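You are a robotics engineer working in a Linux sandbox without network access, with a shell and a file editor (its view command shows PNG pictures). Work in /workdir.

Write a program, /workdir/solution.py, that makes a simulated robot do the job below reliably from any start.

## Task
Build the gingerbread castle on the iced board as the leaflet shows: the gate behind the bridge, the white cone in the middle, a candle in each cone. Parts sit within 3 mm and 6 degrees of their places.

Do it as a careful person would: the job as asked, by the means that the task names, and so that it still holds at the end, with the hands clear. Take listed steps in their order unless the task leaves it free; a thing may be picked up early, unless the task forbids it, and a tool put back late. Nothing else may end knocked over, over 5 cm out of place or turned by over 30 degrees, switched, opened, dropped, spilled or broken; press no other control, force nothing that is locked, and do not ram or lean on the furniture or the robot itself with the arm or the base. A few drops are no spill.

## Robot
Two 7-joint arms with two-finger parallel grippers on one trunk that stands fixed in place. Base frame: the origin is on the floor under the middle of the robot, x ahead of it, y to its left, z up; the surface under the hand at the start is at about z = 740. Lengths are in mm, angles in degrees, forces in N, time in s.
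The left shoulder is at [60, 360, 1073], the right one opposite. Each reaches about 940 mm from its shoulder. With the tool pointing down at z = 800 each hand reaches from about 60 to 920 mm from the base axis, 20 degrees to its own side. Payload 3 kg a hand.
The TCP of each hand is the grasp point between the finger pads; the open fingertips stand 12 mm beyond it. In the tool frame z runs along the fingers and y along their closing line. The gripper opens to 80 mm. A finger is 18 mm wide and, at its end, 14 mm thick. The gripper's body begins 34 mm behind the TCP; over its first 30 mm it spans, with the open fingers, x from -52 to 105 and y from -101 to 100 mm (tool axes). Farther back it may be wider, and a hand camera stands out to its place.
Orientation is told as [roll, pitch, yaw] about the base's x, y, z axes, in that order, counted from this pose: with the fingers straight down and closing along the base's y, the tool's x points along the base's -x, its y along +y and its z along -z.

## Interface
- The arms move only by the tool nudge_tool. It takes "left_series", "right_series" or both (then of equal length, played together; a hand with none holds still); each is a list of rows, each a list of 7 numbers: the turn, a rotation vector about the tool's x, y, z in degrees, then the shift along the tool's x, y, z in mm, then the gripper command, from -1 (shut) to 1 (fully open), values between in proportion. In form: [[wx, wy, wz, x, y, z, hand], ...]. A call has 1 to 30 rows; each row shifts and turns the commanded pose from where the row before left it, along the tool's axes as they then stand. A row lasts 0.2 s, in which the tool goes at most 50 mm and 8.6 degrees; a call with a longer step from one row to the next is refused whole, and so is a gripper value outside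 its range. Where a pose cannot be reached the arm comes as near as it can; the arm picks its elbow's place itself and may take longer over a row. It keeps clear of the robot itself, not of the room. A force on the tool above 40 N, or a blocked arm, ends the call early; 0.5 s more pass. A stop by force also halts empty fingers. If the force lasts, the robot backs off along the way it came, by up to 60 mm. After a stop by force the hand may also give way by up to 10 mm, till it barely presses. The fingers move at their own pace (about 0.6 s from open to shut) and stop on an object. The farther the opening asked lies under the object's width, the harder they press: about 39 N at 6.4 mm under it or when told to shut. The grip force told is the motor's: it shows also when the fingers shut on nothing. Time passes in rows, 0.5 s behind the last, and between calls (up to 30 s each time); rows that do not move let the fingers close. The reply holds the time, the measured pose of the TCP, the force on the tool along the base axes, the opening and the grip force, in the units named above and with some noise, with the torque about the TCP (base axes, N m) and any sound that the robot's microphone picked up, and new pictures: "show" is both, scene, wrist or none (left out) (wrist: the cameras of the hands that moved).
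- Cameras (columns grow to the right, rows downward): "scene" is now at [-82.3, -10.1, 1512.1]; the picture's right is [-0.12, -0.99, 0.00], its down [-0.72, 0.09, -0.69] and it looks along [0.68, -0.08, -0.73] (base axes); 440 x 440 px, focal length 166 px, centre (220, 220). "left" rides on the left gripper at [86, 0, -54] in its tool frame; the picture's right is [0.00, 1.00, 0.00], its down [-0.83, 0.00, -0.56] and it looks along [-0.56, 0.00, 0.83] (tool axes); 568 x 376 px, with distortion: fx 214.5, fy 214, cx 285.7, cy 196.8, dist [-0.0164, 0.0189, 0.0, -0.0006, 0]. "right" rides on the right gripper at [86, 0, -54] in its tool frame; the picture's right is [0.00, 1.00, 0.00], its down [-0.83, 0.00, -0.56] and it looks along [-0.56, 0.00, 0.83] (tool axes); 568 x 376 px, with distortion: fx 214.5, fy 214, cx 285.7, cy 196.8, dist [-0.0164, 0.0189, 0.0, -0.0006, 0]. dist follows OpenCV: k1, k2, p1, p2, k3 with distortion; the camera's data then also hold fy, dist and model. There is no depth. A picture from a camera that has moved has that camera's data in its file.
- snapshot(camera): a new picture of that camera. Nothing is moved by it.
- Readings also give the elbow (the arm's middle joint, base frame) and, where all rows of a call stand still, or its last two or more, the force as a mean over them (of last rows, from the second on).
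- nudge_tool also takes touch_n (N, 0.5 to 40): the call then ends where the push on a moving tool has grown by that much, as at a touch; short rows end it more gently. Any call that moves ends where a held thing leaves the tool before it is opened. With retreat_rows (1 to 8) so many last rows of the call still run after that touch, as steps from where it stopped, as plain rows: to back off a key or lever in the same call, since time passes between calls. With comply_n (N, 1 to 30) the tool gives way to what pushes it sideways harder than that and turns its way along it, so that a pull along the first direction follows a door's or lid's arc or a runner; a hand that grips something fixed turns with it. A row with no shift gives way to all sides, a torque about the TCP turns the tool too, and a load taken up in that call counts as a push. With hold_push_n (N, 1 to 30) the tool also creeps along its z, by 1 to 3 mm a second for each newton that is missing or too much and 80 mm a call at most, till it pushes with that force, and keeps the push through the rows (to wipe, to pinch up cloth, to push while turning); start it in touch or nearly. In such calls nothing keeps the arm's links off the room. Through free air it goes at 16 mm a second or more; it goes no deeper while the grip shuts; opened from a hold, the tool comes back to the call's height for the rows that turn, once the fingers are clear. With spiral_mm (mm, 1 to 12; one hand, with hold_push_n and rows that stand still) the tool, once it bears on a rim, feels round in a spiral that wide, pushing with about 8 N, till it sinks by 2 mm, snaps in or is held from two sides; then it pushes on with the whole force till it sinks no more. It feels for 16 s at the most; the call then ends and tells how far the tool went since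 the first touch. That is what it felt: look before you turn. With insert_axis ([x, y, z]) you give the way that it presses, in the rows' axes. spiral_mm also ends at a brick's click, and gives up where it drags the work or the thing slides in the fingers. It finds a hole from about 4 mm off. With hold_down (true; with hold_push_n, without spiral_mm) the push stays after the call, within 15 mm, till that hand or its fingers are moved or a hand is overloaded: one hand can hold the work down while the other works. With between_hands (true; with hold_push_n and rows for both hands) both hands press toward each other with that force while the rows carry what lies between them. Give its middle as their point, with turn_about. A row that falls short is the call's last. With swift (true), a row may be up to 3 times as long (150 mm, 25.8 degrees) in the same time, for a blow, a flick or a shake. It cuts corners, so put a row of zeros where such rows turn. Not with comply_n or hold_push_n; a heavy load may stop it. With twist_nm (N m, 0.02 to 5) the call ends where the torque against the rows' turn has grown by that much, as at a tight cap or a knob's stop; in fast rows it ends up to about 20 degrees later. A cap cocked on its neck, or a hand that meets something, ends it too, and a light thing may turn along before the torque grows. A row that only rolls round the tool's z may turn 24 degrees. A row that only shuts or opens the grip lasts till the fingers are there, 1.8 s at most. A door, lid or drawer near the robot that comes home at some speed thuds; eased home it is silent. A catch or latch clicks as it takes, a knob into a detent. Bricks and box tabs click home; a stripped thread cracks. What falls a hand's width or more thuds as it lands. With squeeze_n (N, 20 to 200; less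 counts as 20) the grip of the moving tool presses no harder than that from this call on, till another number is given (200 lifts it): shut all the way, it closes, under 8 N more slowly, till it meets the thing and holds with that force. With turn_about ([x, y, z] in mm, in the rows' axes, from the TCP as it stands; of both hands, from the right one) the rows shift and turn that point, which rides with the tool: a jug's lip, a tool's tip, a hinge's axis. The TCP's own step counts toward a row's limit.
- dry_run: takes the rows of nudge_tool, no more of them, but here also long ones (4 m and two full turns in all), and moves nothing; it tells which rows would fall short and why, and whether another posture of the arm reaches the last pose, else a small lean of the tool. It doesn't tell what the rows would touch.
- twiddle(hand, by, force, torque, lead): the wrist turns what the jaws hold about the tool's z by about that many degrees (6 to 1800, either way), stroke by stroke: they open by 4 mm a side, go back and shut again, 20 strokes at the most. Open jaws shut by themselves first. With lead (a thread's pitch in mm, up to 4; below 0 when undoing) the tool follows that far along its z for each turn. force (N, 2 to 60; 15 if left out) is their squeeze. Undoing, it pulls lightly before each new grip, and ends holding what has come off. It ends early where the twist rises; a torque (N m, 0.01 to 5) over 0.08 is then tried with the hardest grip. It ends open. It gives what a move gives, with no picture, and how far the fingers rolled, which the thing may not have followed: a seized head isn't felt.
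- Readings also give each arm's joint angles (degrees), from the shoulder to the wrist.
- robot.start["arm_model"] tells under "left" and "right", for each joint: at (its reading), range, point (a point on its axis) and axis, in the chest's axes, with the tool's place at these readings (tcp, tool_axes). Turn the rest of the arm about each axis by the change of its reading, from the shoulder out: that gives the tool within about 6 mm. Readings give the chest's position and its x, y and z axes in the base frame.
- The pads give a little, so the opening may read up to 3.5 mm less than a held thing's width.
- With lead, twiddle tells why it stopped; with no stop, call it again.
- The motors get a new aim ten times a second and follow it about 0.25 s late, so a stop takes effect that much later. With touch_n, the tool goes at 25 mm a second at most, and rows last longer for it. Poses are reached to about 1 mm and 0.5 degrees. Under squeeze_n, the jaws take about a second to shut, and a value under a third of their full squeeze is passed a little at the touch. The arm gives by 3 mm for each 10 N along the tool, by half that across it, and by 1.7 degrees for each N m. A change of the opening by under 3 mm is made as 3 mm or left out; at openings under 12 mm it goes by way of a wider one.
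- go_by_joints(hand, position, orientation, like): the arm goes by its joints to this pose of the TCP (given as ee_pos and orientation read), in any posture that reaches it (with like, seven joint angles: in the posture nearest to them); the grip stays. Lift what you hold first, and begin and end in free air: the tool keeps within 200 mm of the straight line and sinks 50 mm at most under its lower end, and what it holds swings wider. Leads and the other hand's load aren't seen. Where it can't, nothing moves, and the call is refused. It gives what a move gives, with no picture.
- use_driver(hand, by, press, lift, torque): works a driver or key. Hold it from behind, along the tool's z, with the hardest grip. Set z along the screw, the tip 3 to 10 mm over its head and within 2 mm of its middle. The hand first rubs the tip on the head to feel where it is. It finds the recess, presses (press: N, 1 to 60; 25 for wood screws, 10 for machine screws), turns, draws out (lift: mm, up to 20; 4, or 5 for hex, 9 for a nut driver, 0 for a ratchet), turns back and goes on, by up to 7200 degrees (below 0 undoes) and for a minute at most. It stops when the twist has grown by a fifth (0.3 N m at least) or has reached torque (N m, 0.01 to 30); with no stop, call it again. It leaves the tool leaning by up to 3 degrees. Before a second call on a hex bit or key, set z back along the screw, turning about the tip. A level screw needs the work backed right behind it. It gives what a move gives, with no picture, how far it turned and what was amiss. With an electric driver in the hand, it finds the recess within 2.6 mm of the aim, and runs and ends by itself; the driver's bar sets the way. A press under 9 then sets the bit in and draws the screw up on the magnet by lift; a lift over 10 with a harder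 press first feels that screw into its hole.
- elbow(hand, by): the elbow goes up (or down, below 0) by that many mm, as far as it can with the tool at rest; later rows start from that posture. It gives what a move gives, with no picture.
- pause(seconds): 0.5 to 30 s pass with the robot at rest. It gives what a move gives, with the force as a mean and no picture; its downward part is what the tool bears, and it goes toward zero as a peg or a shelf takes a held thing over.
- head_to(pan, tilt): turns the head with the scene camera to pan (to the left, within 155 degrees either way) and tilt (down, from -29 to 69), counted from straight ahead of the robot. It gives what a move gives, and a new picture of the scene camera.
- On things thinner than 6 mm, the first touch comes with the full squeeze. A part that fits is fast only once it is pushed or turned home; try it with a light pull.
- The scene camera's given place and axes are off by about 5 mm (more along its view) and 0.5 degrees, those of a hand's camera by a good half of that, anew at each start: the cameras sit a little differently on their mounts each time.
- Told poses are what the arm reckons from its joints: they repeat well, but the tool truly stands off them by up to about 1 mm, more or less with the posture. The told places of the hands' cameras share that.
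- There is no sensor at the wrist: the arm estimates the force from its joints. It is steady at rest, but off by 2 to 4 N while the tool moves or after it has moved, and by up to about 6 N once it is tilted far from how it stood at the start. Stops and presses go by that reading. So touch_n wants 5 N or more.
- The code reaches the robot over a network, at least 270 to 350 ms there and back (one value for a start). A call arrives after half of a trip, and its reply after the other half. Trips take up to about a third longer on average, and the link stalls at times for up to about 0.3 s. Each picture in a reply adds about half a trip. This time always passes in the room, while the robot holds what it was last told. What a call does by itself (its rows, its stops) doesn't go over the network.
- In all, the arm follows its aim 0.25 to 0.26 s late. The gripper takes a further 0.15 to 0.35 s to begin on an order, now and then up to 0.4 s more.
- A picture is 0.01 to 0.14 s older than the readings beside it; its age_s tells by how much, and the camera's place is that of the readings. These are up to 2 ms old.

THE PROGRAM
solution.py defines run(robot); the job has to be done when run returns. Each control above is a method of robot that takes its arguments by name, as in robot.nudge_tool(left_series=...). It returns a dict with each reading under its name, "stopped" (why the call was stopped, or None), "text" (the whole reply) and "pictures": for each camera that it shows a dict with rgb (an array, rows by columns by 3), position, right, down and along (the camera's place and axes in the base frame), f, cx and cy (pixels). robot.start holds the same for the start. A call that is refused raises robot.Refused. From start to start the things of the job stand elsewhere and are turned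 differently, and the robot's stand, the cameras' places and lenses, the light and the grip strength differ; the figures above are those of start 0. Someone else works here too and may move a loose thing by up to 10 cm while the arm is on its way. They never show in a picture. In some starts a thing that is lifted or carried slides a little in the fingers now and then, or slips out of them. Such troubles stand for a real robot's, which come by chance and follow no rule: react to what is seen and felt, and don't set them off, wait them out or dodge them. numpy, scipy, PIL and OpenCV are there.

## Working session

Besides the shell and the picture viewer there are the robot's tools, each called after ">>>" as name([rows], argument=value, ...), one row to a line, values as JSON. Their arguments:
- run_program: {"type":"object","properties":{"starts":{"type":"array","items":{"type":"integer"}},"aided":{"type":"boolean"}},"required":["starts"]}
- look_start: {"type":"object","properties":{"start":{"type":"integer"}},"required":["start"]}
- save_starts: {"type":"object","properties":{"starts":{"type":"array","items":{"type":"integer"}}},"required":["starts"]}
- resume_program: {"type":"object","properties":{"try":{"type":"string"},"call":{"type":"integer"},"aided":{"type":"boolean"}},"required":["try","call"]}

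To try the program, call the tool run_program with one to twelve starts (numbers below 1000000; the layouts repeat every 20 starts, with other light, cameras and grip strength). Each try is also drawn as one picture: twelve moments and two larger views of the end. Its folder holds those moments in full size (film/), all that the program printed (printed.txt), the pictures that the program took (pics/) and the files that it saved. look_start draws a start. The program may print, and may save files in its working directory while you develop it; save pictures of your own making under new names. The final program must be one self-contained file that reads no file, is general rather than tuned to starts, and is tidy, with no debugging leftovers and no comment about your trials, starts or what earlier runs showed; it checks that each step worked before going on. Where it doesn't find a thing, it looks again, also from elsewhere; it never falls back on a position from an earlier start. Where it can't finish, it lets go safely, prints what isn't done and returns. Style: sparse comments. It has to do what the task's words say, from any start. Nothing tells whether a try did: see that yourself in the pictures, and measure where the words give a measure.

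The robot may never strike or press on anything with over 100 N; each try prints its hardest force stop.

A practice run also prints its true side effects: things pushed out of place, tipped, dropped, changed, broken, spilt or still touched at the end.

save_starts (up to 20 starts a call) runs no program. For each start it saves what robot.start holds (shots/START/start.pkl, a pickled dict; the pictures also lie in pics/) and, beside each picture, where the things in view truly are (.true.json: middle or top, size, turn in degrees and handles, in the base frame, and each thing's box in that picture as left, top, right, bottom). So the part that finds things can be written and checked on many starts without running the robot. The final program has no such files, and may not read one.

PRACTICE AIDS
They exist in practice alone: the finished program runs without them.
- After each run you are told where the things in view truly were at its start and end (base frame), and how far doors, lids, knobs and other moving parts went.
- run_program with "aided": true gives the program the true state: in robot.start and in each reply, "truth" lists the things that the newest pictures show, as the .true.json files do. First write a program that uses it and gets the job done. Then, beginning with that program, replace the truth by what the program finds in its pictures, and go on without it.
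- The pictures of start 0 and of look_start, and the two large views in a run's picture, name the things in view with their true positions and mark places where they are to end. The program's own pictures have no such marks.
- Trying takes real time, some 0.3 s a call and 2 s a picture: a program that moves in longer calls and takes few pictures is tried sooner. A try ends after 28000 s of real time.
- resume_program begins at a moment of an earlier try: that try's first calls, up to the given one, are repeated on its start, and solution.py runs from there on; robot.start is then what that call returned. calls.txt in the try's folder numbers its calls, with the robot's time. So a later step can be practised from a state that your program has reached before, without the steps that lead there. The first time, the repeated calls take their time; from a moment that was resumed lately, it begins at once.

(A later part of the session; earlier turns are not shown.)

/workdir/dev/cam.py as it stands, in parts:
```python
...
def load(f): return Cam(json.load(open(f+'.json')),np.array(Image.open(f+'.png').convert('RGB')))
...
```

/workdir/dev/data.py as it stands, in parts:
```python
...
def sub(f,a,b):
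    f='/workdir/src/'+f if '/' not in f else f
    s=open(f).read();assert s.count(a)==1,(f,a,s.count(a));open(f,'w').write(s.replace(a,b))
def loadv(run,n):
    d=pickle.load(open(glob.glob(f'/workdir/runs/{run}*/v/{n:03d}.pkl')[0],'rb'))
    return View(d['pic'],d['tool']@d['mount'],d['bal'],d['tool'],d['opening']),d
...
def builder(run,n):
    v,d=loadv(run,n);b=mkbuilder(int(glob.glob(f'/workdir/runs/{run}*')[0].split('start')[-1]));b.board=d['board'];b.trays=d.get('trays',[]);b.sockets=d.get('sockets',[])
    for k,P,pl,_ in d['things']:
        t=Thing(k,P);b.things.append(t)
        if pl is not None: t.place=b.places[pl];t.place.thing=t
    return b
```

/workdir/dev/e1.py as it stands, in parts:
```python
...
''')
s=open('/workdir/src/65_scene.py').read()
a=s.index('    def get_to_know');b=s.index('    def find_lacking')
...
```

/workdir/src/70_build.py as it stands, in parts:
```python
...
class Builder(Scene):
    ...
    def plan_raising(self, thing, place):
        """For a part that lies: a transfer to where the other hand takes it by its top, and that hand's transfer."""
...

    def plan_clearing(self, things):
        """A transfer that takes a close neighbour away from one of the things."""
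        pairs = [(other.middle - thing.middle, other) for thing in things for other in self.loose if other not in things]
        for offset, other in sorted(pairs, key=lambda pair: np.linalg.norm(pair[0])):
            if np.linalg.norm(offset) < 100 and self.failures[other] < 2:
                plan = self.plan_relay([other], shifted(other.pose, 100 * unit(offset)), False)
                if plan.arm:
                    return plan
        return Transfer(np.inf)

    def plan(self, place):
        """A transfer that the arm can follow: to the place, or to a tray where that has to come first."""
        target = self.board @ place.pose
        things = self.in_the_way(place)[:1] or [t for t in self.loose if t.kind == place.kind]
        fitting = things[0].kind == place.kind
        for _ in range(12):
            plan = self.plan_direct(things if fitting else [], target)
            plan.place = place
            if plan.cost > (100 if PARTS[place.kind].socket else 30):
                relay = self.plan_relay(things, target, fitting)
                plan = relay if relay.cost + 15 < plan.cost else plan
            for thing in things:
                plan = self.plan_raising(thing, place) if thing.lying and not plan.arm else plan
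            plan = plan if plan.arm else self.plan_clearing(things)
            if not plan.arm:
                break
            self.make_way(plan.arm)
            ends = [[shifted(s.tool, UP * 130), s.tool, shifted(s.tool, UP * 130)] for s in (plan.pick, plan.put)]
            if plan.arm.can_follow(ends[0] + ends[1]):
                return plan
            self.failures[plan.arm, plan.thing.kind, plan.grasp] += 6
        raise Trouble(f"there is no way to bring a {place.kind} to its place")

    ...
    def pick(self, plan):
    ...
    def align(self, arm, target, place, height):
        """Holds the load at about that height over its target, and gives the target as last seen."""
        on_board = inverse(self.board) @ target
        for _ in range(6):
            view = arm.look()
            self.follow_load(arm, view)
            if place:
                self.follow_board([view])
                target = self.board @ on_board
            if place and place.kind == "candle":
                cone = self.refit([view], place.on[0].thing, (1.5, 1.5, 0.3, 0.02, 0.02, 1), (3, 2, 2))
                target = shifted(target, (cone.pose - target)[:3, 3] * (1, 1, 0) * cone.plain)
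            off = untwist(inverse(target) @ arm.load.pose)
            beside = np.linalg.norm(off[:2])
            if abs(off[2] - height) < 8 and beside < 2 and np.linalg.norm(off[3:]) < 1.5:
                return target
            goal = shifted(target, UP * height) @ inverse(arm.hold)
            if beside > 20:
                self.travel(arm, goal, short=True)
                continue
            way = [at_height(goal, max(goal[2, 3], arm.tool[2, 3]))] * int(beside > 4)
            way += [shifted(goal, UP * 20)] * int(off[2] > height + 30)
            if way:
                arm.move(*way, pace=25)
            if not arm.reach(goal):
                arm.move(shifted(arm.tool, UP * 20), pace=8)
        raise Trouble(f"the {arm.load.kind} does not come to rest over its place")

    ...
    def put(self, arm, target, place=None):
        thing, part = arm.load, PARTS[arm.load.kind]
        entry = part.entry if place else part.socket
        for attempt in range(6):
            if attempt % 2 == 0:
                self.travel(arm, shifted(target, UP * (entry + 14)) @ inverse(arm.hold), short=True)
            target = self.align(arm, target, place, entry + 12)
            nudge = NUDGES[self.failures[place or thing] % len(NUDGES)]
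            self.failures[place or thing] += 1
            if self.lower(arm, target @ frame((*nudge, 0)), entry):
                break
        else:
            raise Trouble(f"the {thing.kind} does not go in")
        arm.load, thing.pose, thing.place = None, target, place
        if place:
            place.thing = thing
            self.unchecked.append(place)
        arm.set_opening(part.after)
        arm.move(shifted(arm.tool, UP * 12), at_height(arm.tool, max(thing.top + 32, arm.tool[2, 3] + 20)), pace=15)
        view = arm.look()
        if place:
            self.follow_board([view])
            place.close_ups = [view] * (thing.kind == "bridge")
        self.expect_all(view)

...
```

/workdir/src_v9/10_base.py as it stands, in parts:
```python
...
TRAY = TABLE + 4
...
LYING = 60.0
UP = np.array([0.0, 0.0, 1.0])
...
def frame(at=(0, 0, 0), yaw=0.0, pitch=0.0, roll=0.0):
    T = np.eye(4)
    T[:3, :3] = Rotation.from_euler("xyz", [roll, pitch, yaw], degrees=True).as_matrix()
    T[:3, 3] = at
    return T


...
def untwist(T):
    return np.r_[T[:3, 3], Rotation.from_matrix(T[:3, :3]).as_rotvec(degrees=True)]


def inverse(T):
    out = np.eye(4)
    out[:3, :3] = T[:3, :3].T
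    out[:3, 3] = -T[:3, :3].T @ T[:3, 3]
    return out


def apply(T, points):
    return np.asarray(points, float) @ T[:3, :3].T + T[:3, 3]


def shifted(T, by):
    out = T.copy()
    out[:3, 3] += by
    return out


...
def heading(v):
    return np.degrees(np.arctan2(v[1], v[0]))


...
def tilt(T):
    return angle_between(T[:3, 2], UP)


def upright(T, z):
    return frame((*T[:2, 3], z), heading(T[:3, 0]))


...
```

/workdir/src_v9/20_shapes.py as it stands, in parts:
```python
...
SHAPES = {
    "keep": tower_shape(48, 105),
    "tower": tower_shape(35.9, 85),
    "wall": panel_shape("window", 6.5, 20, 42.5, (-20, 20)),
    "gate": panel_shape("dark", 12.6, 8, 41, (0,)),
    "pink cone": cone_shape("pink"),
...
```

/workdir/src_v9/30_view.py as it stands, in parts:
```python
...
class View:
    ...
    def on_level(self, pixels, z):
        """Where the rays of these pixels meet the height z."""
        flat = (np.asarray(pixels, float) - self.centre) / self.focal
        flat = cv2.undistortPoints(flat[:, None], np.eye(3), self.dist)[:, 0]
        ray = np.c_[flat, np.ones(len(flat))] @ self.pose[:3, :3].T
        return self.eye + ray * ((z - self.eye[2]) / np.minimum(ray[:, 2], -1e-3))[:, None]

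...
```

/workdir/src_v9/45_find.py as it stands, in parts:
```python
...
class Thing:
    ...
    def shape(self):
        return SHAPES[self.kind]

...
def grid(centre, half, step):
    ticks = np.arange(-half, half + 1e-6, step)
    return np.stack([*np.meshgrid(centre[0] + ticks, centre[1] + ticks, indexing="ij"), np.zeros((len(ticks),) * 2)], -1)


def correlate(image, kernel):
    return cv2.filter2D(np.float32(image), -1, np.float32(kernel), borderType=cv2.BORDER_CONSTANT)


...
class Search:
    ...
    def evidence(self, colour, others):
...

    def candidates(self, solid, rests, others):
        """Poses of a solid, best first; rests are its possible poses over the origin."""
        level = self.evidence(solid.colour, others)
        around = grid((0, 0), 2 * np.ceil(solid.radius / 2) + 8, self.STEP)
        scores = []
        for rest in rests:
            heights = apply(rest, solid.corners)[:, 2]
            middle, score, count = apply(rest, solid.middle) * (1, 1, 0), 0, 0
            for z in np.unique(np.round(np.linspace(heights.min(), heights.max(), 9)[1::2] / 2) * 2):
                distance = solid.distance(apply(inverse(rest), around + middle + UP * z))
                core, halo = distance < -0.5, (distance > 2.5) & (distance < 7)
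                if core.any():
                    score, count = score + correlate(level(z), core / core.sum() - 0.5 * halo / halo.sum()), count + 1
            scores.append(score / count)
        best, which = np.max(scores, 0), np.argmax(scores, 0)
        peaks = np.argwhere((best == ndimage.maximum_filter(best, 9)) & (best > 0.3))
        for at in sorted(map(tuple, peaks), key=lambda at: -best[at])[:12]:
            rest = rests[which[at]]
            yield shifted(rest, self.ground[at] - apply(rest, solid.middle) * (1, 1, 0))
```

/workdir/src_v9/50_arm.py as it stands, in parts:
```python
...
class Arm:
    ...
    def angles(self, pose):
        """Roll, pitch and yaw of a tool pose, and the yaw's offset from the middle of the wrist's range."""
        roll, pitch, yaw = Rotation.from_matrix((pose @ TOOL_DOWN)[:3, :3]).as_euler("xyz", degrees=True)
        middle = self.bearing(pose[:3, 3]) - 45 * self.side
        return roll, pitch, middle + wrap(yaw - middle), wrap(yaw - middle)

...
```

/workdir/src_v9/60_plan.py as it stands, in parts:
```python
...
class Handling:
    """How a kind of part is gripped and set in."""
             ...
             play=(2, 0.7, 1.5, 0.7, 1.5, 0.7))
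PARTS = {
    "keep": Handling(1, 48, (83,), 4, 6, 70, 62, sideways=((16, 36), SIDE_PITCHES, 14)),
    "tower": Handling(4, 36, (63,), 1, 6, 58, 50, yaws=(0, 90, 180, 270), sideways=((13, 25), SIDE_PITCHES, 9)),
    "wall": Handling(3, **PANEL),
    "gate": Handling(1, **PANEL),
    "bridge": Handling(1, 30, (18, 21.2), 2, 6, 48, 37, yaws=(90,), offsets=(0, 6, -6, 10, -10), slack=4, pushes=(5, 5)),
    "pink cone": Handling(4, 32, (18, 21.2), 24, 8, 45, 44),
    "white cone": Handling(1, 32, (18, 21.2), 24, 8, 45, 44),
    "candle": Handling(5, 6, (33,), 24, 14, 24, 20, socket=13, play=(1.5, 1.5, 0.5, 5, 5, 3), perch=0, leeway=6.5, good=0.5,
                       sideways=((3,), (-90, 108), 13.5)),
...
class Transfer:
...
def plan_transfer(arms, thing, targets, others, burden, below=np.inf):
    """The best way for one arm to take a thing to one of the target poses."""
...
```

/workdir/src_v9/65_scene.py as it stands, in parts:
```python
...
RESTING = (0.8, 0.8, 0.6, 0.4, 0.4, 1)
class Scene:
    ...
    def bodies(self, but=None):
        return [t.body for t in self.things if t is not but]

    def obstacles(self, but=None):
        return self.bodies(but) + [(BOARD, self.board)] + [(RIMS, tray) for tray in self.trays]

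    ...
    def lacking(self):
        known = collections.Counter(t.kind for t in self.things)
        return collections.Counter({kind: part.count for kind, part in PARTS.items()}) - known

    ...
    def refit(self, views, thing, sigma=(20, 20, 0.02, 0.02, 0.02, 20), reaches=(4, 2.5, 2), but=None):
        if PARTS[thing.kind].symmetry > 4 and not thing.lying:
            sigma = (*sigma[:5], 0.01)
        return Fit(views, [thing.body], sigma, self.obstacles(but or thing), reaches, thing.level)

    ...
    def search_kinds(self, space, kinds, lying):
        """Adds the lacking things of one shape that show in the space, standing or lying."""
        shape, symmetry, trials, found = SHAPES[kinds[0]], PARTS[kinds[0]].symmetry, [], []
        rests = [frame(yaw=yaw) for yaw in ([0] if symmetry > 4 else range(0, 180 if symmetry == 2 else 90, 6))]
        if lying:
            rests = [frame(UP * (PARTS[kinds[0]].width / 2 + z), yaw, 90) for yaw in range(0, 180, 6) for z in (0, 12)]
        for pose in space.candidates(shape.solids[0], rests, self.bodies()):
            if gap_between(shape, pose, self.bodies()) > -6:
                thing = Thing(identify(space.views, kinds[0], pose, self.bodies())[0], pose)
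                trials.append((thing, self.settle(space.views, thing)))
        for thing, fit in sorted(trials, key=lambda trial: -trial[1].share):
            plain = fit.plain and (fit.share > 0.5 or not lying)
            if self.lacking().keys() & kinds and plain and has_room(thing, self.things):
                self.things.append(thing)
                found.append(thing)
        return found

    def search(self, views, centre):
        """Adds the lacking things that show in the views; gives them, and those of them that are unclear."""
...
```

View /workdir/dev/a.png

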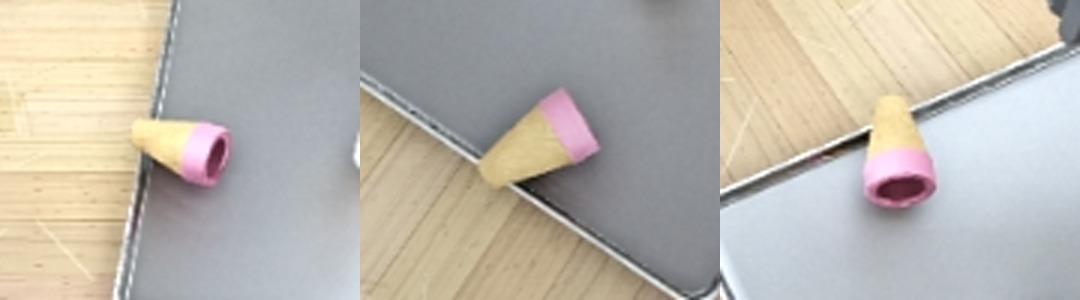

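```bash
cd /workdir; python3 - <<'E'
import sys; sys.path.insert(0,'dev')
from ed import sub
# search with several solids
sub('src/45_find.py', '''    def candidates(self, solid, rests, others):
        """Poses of a solid, best first; rests are its possible poses over the origin."""
        level = self.evidence(solid.colour, others)
        around = grid((0, 0), 2 * np.ceil(solid.radius / 2) + 8, self.STEP)
        scores = []
        for rest in rests:
            heights = apply(rest, solid.corners)[:, 2]
            middle, score, count = apply(rest, solid.middle) * (1, 1, 0), 0, 0
            for z in np.unique(np.round(np.linspace(heights.min(), heights.max(), 9)[1::2] / 2) * 2):
                distance = solid.distance(apply(inverse(rest), around + middle + UP * z))
                core, halo = distance < -0.5, (distance > 2.5) & (distance < 7)
                if core.any():
                    score, count = score + correlate(level(z), core / core.sum() - 0.5 * halo / halo.sum()), count + 1
            scores.append(score / count)
        best, which = np.max(scores, 0), np.argmax(scores, 0)
        peaks = np.argwhere((best == ndimage.maximum_filter(best, 9)) & (best > 0.3))
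        for at in sorted(map(tuple, peaks), key=lambda at: -best[at])[:12]:
            rest = rests[which[at]]
            yield shifted(rest, self.ground[at] - apply(rest, solid.middle) * (1, 1, 0))
''', '''    def candidates(self, solids, rests, others):
        """Poses of a group of solids, best first; rests are its possible poses over the origin."""
        levels = [self.evidence(solid.colour, others) for solid in solids]
        middle = solids[0].middle
        radius = max(np.linalg.norm(solid.corners - middle, axis=1).max() for solid in solids)
        around = grid((0, 0), 2 * np.ceil(radius / 2) + 8, self.STEP)
        rests = [shifted(rest, -apply(rest, middle) * (1, 1, 0)) for rest in rests]
        scores = []
        for rest in rests:
            slices = []
            for solid, level in zip(solids, levels):
                heights = apply(rest, solid.corners)[:, 2]
                for z in np.unique(np.round(np.linspace(heights.min(), heights.max(), 9)[1::2] / 2) * 2):
                    distance = solid.distance(apply(inverse(rest), around + UP * z))
                    core, halo = distance < -0.5, (distance > 2.5) & (distance < 7)
                    if core.any():
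                        slices.append(correlate(level(z), core / core.sum() - 0.5 * halo / halo.sum()))
            scores.append(np.mean(slices, 0))
        best, which = np.max(scores, 0), np.argmax(scores, 0)
        peaks = np.argwhere((best == ndimage.maximum_filter(best, 9)) & (best > 0.3))
        for at in sorted(map(tuple, peaks), key=lambda at: -best[at])[:12]:
            yield shifted(rests[which[at]], self.ground[at])
''')
sub('src/65_scene.py', '''        if lying:
            rests = [frame(UP * (PARTS[kinds[0]].width / 2 + z), yaw, 90) for yaw in range(0, 180, 6) for z in (0, 12)]
        for pose in space.candidates(shape.solids[0], rests, self.bodies()):
''', '''        groups = [shape.solids[:1]]
        if lying and "cone" in kinds[0]:
            groups = [SHAPES[kind].solids for kind in self.lacking().keys() & kinds]
            rests = [frame(UP * 17, yaw, 100) for yaw in range(0, 360, 12)]
        elif lying:
            rests = [frame(UP * (PARTS[kinds[0]].width / 2 + z), yaw, 90) for yaw in range(0, 180, 6) for z in (0, 12)]
        for pose in [pose for solids in groups for pose in space.candidates(solids, rests, self.bodies())]:
''')
sub('src/60_plan.py', '''    "pink cone": Handling(4, 32, (18, 21.2), 24, 8, 45, 44),
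    "white cone": Handling(1, 32, (18, 21.2), 24, 8, 45, 44),
''', '''    "pink cone": Handling(4, **CONE),
    "white cone": Handling(1, **CONE),
''')
sub('src/60_plan.py', "PARTS = {\n", "CONE = dict(width=32, heights=(18, 21.2), symmetry=24, entry=8, before=45, after=44,\n            sideways=((12,), (65, -65, 76, -76), 6))\nPARTS = {\n")
sub('src/70_build.py', '''    def plan_clearing(self, things):''', '''    def plan_tipping(self, thing):
        """For a cone that lies: a transfer that leaves it leaning on its rim, from where it tips upright."""
        radius, best = (PARTS[thing.kind].width / 2, 0, 0), Transfer(np.inf)
        for rest in itertools.islice(self.rests(thing, shifted(thing.pose, (-80, 0, 0))), 0, 40, 4):
            targets = [rest @ frame(yaw=yaw) @ frame(radius, pitch=lean) @ inverse(frame(radius))
                       for yaw in range(0, 360, 60) for lean in (24, 32)]
            best = plan_transfer(self.arms, thing, targets, self.obstacles(thing), self.burden)
            if best.arm:
                break
        return best

    def plan_clearing(self, things):''')
sub('src/70_build.py', '''                plan = self.plan_raising(thing, place) if thing.lying and not plan.arm else plan
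''', '''                if thing.lying and not plan.arm:
                    plan = self.plan_tipping(thing) if "cone" in thing.kind else self.plan_raising(thing, place)
''')
sub('src/70_build.py', '''            off = untwist(inverse(target) @ arm.load.pose)
            beside = np.linalg.norm(off[:2])
            if abs(off[2] - height) < 8 and beside < 2 and np.linalg.norm(off[3:]) < 1.5:
''', '''            off, turn = (arm.load.pose - target)[:3, 3], untwist(inverse(target) @ arm.load.pose)[3:]
            beside = np.linalg.norm(off[:2])
            if abs(off[2] - height) < 8 and beside < 2 and np.linalg.norm(turn) < 1.5:
''')
sub('src/70_build.py', '''        arm.load, thing.pose, thing.place = None, target, place
''', '''        arm.load, thing.place = None, place
        thing.pose = upright(target, TRAY) if 15 < tilt(target) < LYING else target
''')
E
cat > dev/lc.py <<'E'
exec(open('/workdir/dev/data.py').read())
import time
for run,ns in (('031_start182',(102,103,104)),('014_start69',(67,68,69))):
    vs,ds=zip(*[loadv(run,n) for n in ns]); b=builder(run,ns[0]); b.sites=[0,0]
    c=vs[0].on_level([vs[0].centre],758)[0]; t0=time.time(); print(run,b.lacking(),c)
    f,u=b.search(list(vs),c)
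    for t in f: print(t.kind,t.middle,tilt(t.pose),heading(t.pose[:3,2]),b.refit(list(vs),t,RESTING,(3,2)).share,t in u)
    print('%.1fs'%(time.time()-t0))
    for t in f:
        if t.lying:
            t0=time.time();p=b.plan_tipping(t)
            print(p.cost,p.arm and (p.arm.name,p.grasp,np.array(p.arm.angles(p.pick.tool)),np.array(p.arm.angles(p.put.tool)),tilt(p.put.pose)),'%.1fs'%(time.time()-t0))
E
python3 dev/lc.py; cat dev/mcl.py | head -40; cat dev/resume.py; cat dev/r1.py
```

```text
031_start182 Counter({'pink cone': 1}) [501.1  365.83 758.  ]
pink cone [562.43 389.63 759.34] 92.19172853597922 62.57880505447665 0.7268756023161544 False
1.9s
40.93741643616466 ('left', 2, array([  -0.09,  -16.19, -117.4 ,  -74.55]), array([  0.  ,  44.  , -63.  , -19.34]), np.float64(32.000000000183384)) 0.3s
014_start69 Counter({'bridge': 1, 'pink cone': 1}) [688.15  51.05 758.  ]
bridge [609.94 208.92 752.05] 0.00016667620940156265 -143.32854206687122 0.5072455202457087 False
pink cone [575.71 122.65 753.18] 104.08174362836054 -132.80617509435163 0.6616600853853483 False
3.1s
inf None 0.0s
exec(open('/workdir/dev/mc.py').read().split("def trial")[0])
def lying(kind):
    sh=SHAPES[kind];P=frame(pitch=104 if 'cone' in kind else 90);P=shifted(P,-apply(P,sh.middle));return shifted(P,-UP*apply(P,sh.corners)[:,2].min())
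def scene(s,kind,seed):
    rng=np.random.default_rng(seed);b=fresh(s);skip=rng.integers(PARTS[kind].count)
    while (p:=b.next_place()).kind!=kind or skip:
        if p.kind==kind: skip-=1
        t=b.plan_direct([t for t in b.loose if t.kind==p.kind],b.board@p.pose).thing if p.kind==kind else None
        t=t or [t for t in b.loose if t.kind==p.kind][0];t.pose=b.board@p.pose;t.place=p;p.thing=t
    ts=[t for t in b.loose if t.kind==kind];t=ts[rng.integers(len(ts))]
    for _ in range(500):
        a=rng.uniform(0,360);P=frame((*t.pose[:2,3],TRAY),a)@frame((rng.uniform(20,90),0,0),rng.normal(0,50))@lying(kind)
        if gap_between(t.shape,P,b.bodies(t))>0:
            inside=any((abs(apply(inverse(T),apply(P,t.shape.middle))[:2])<TRAY_SIZE/2).all() for T in b.trays)
            if gap_between(t.shape,P,[(RIMS,T) for T in b.trays])<0:
                if kind=='candle': continue
                P=shifted(P,UP*7)
            t.pose=P;return b,t,p
if __name__=='__main__':
  kind=sys.argv[1]
  for seed in range(int(sys.argv[2]),int(sys.argv[3])):
    b,t,p=scene(seed%20,kind,seed);t0=time.time();O=b.obstacles(t)
    anyp=plan_transfer(b.arms,t,[t.pose],O,b.burden)
    d=plan_transfer(b.arms,t,[b.board@p.pose],O,b.burden)
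    R=list(itertools.islice(b.rests(t,t.pose),200))
    up=plan_transfer(b.arms,t,R,O,b.burden)
    two=0
    if anyp.arm and not up.arm:
        beds=[frame(r[:3,3],y)@lying(kind) for r in R[::2] for y in range(0,360,45)]
        beds=[x for x in beds if gap_between(t.shape,x,b.bodies(t)+[(RIMS,T) for T in b.trays])>5]
        for x in beds:
            if plan_transfer(b.arms,Thing(kind,x),R,O,b.burden).arm and plan_transfer(b.arms,t,[x],O,b.burden).arm: two=1;break
    print(kind,seed,'left',len([x for x in b.loose if x.kind==kind]),'pick %.0f direct %.0f up %.0f two %d  %.0fs'%(anyp.cost,d.cost,up.cost,two,time.time()-t0),flush=True)


# ================================================================ resuming / drop experiments
import glob
def restored(robot, run_, clock):
    if 'left' not in (robot.start.get('pictures') or {}) or 'right' not in robot.start['pictures']:
        robot.start['pictures'] = pickle.load(open('/workdir/shots/0/start.pkl', 'rb'))['pictures']
    b = Builder(robot); _LAST['r'] = robot.start
    f = [f for f in sorted(glob.glob(f'/workdir/runs/{run_}/s/*.pkl')) if float(f.split('/')[-1][:-4]) <= clock + .1][-1]
    d = pickle.load(open(f, 'rb')); b.board, b.sites, b.trays, b.traces, b.sockets = d['board'], d['sites'], d['trays'], d['traces'], d['sockets']
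    b.room = Room.__new__(Room); vars(b.room).update(d['room'])
    for a, (m, bal, asked) in zip(b.arms, d['arms']): a.mount, a.balance, a.asked, a.room = m, bal, asked, b.room
    for k, P, pl in d['things']:
        t = Thing(k, P); b.things.append(t)
        if pl is not None: t.place = b.places[pl]; t.place.thing = t
    return b
DROPS = []
_pick = Builder.pick
def pick(self, plan):
    _pick(self, plan); arm = plan.arm
    if DROPS and DROPS[0][0] == plan.thing.kind and not plan.then:
        _, up, turn, side = DROPS.pop(0)
        T = shifted(arm.tool, UP * (up - 20)); arm.move(T, pace=20)
        T = shifted(T, side); T[:3, :3] = T[:3, :3] @ frame(pitch=turn)[:3, :3]; arm.move(T, pace=20)
        load, arm.load = arm.load, None; arm.set_opening(PARTS[load.kind].before); say('DROP', load.kind, arm.tool[:3, 3])
        arm.move(shifted(arm.tool, UP * 50)); arm.load = load; arm.set_opening(0)
Builder.pick = pick
class Enough(Exception): pass
def finishing(b, n):
    put = Builder.put
    def counted(self, *a):
        put(self, *a)
        if n and not DROPS and sum(p.thing is not None for p in b.places) >= n: raise Enough
    Builder.put = counted
    try: b.build(); b.finish()
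    except Enough: b.inspect(); print('enough')
    except Exception: say(traceback.format_exc()); print(traceback.format_exc()[-600:])
    print('calls', _N, 'clock', _LAST['r']['clock'])
def run(robot):
    b = restored(robot, '018_start142', 263)
    b.lose([t for t in b.loose if t.kind == 'tower'][0]); b.arms[1].asked = 0
    finishing(b, 5)
```

```bash
cd /workdir && ls && wc -l src/*.py && ls runs | tail -20
```

```text
dev
mk.sh
pics
runs
shots
solution.py
src
src_v7
src_v8
src_v9
start0
  103 src/10_base.py
  190 src/20_shapes.py
  126 src/30_view.py
  106 src/40_fit.py
  247 src/45_find.py
  132 src/50_arm.py
  172 src/60_plan.py
  338 src/65_scene.py
  405 src/70_build.py
 1819 total
025_start14
025_start17
026_start14
026_start17
027_start14
028_start14
029_start14
030_start14
031_start172
031_start173
031_start174
031_start175
031_start176
031_start177
031_start178
031_start179
031_start180
031_start181
031_start182
031_start183
```

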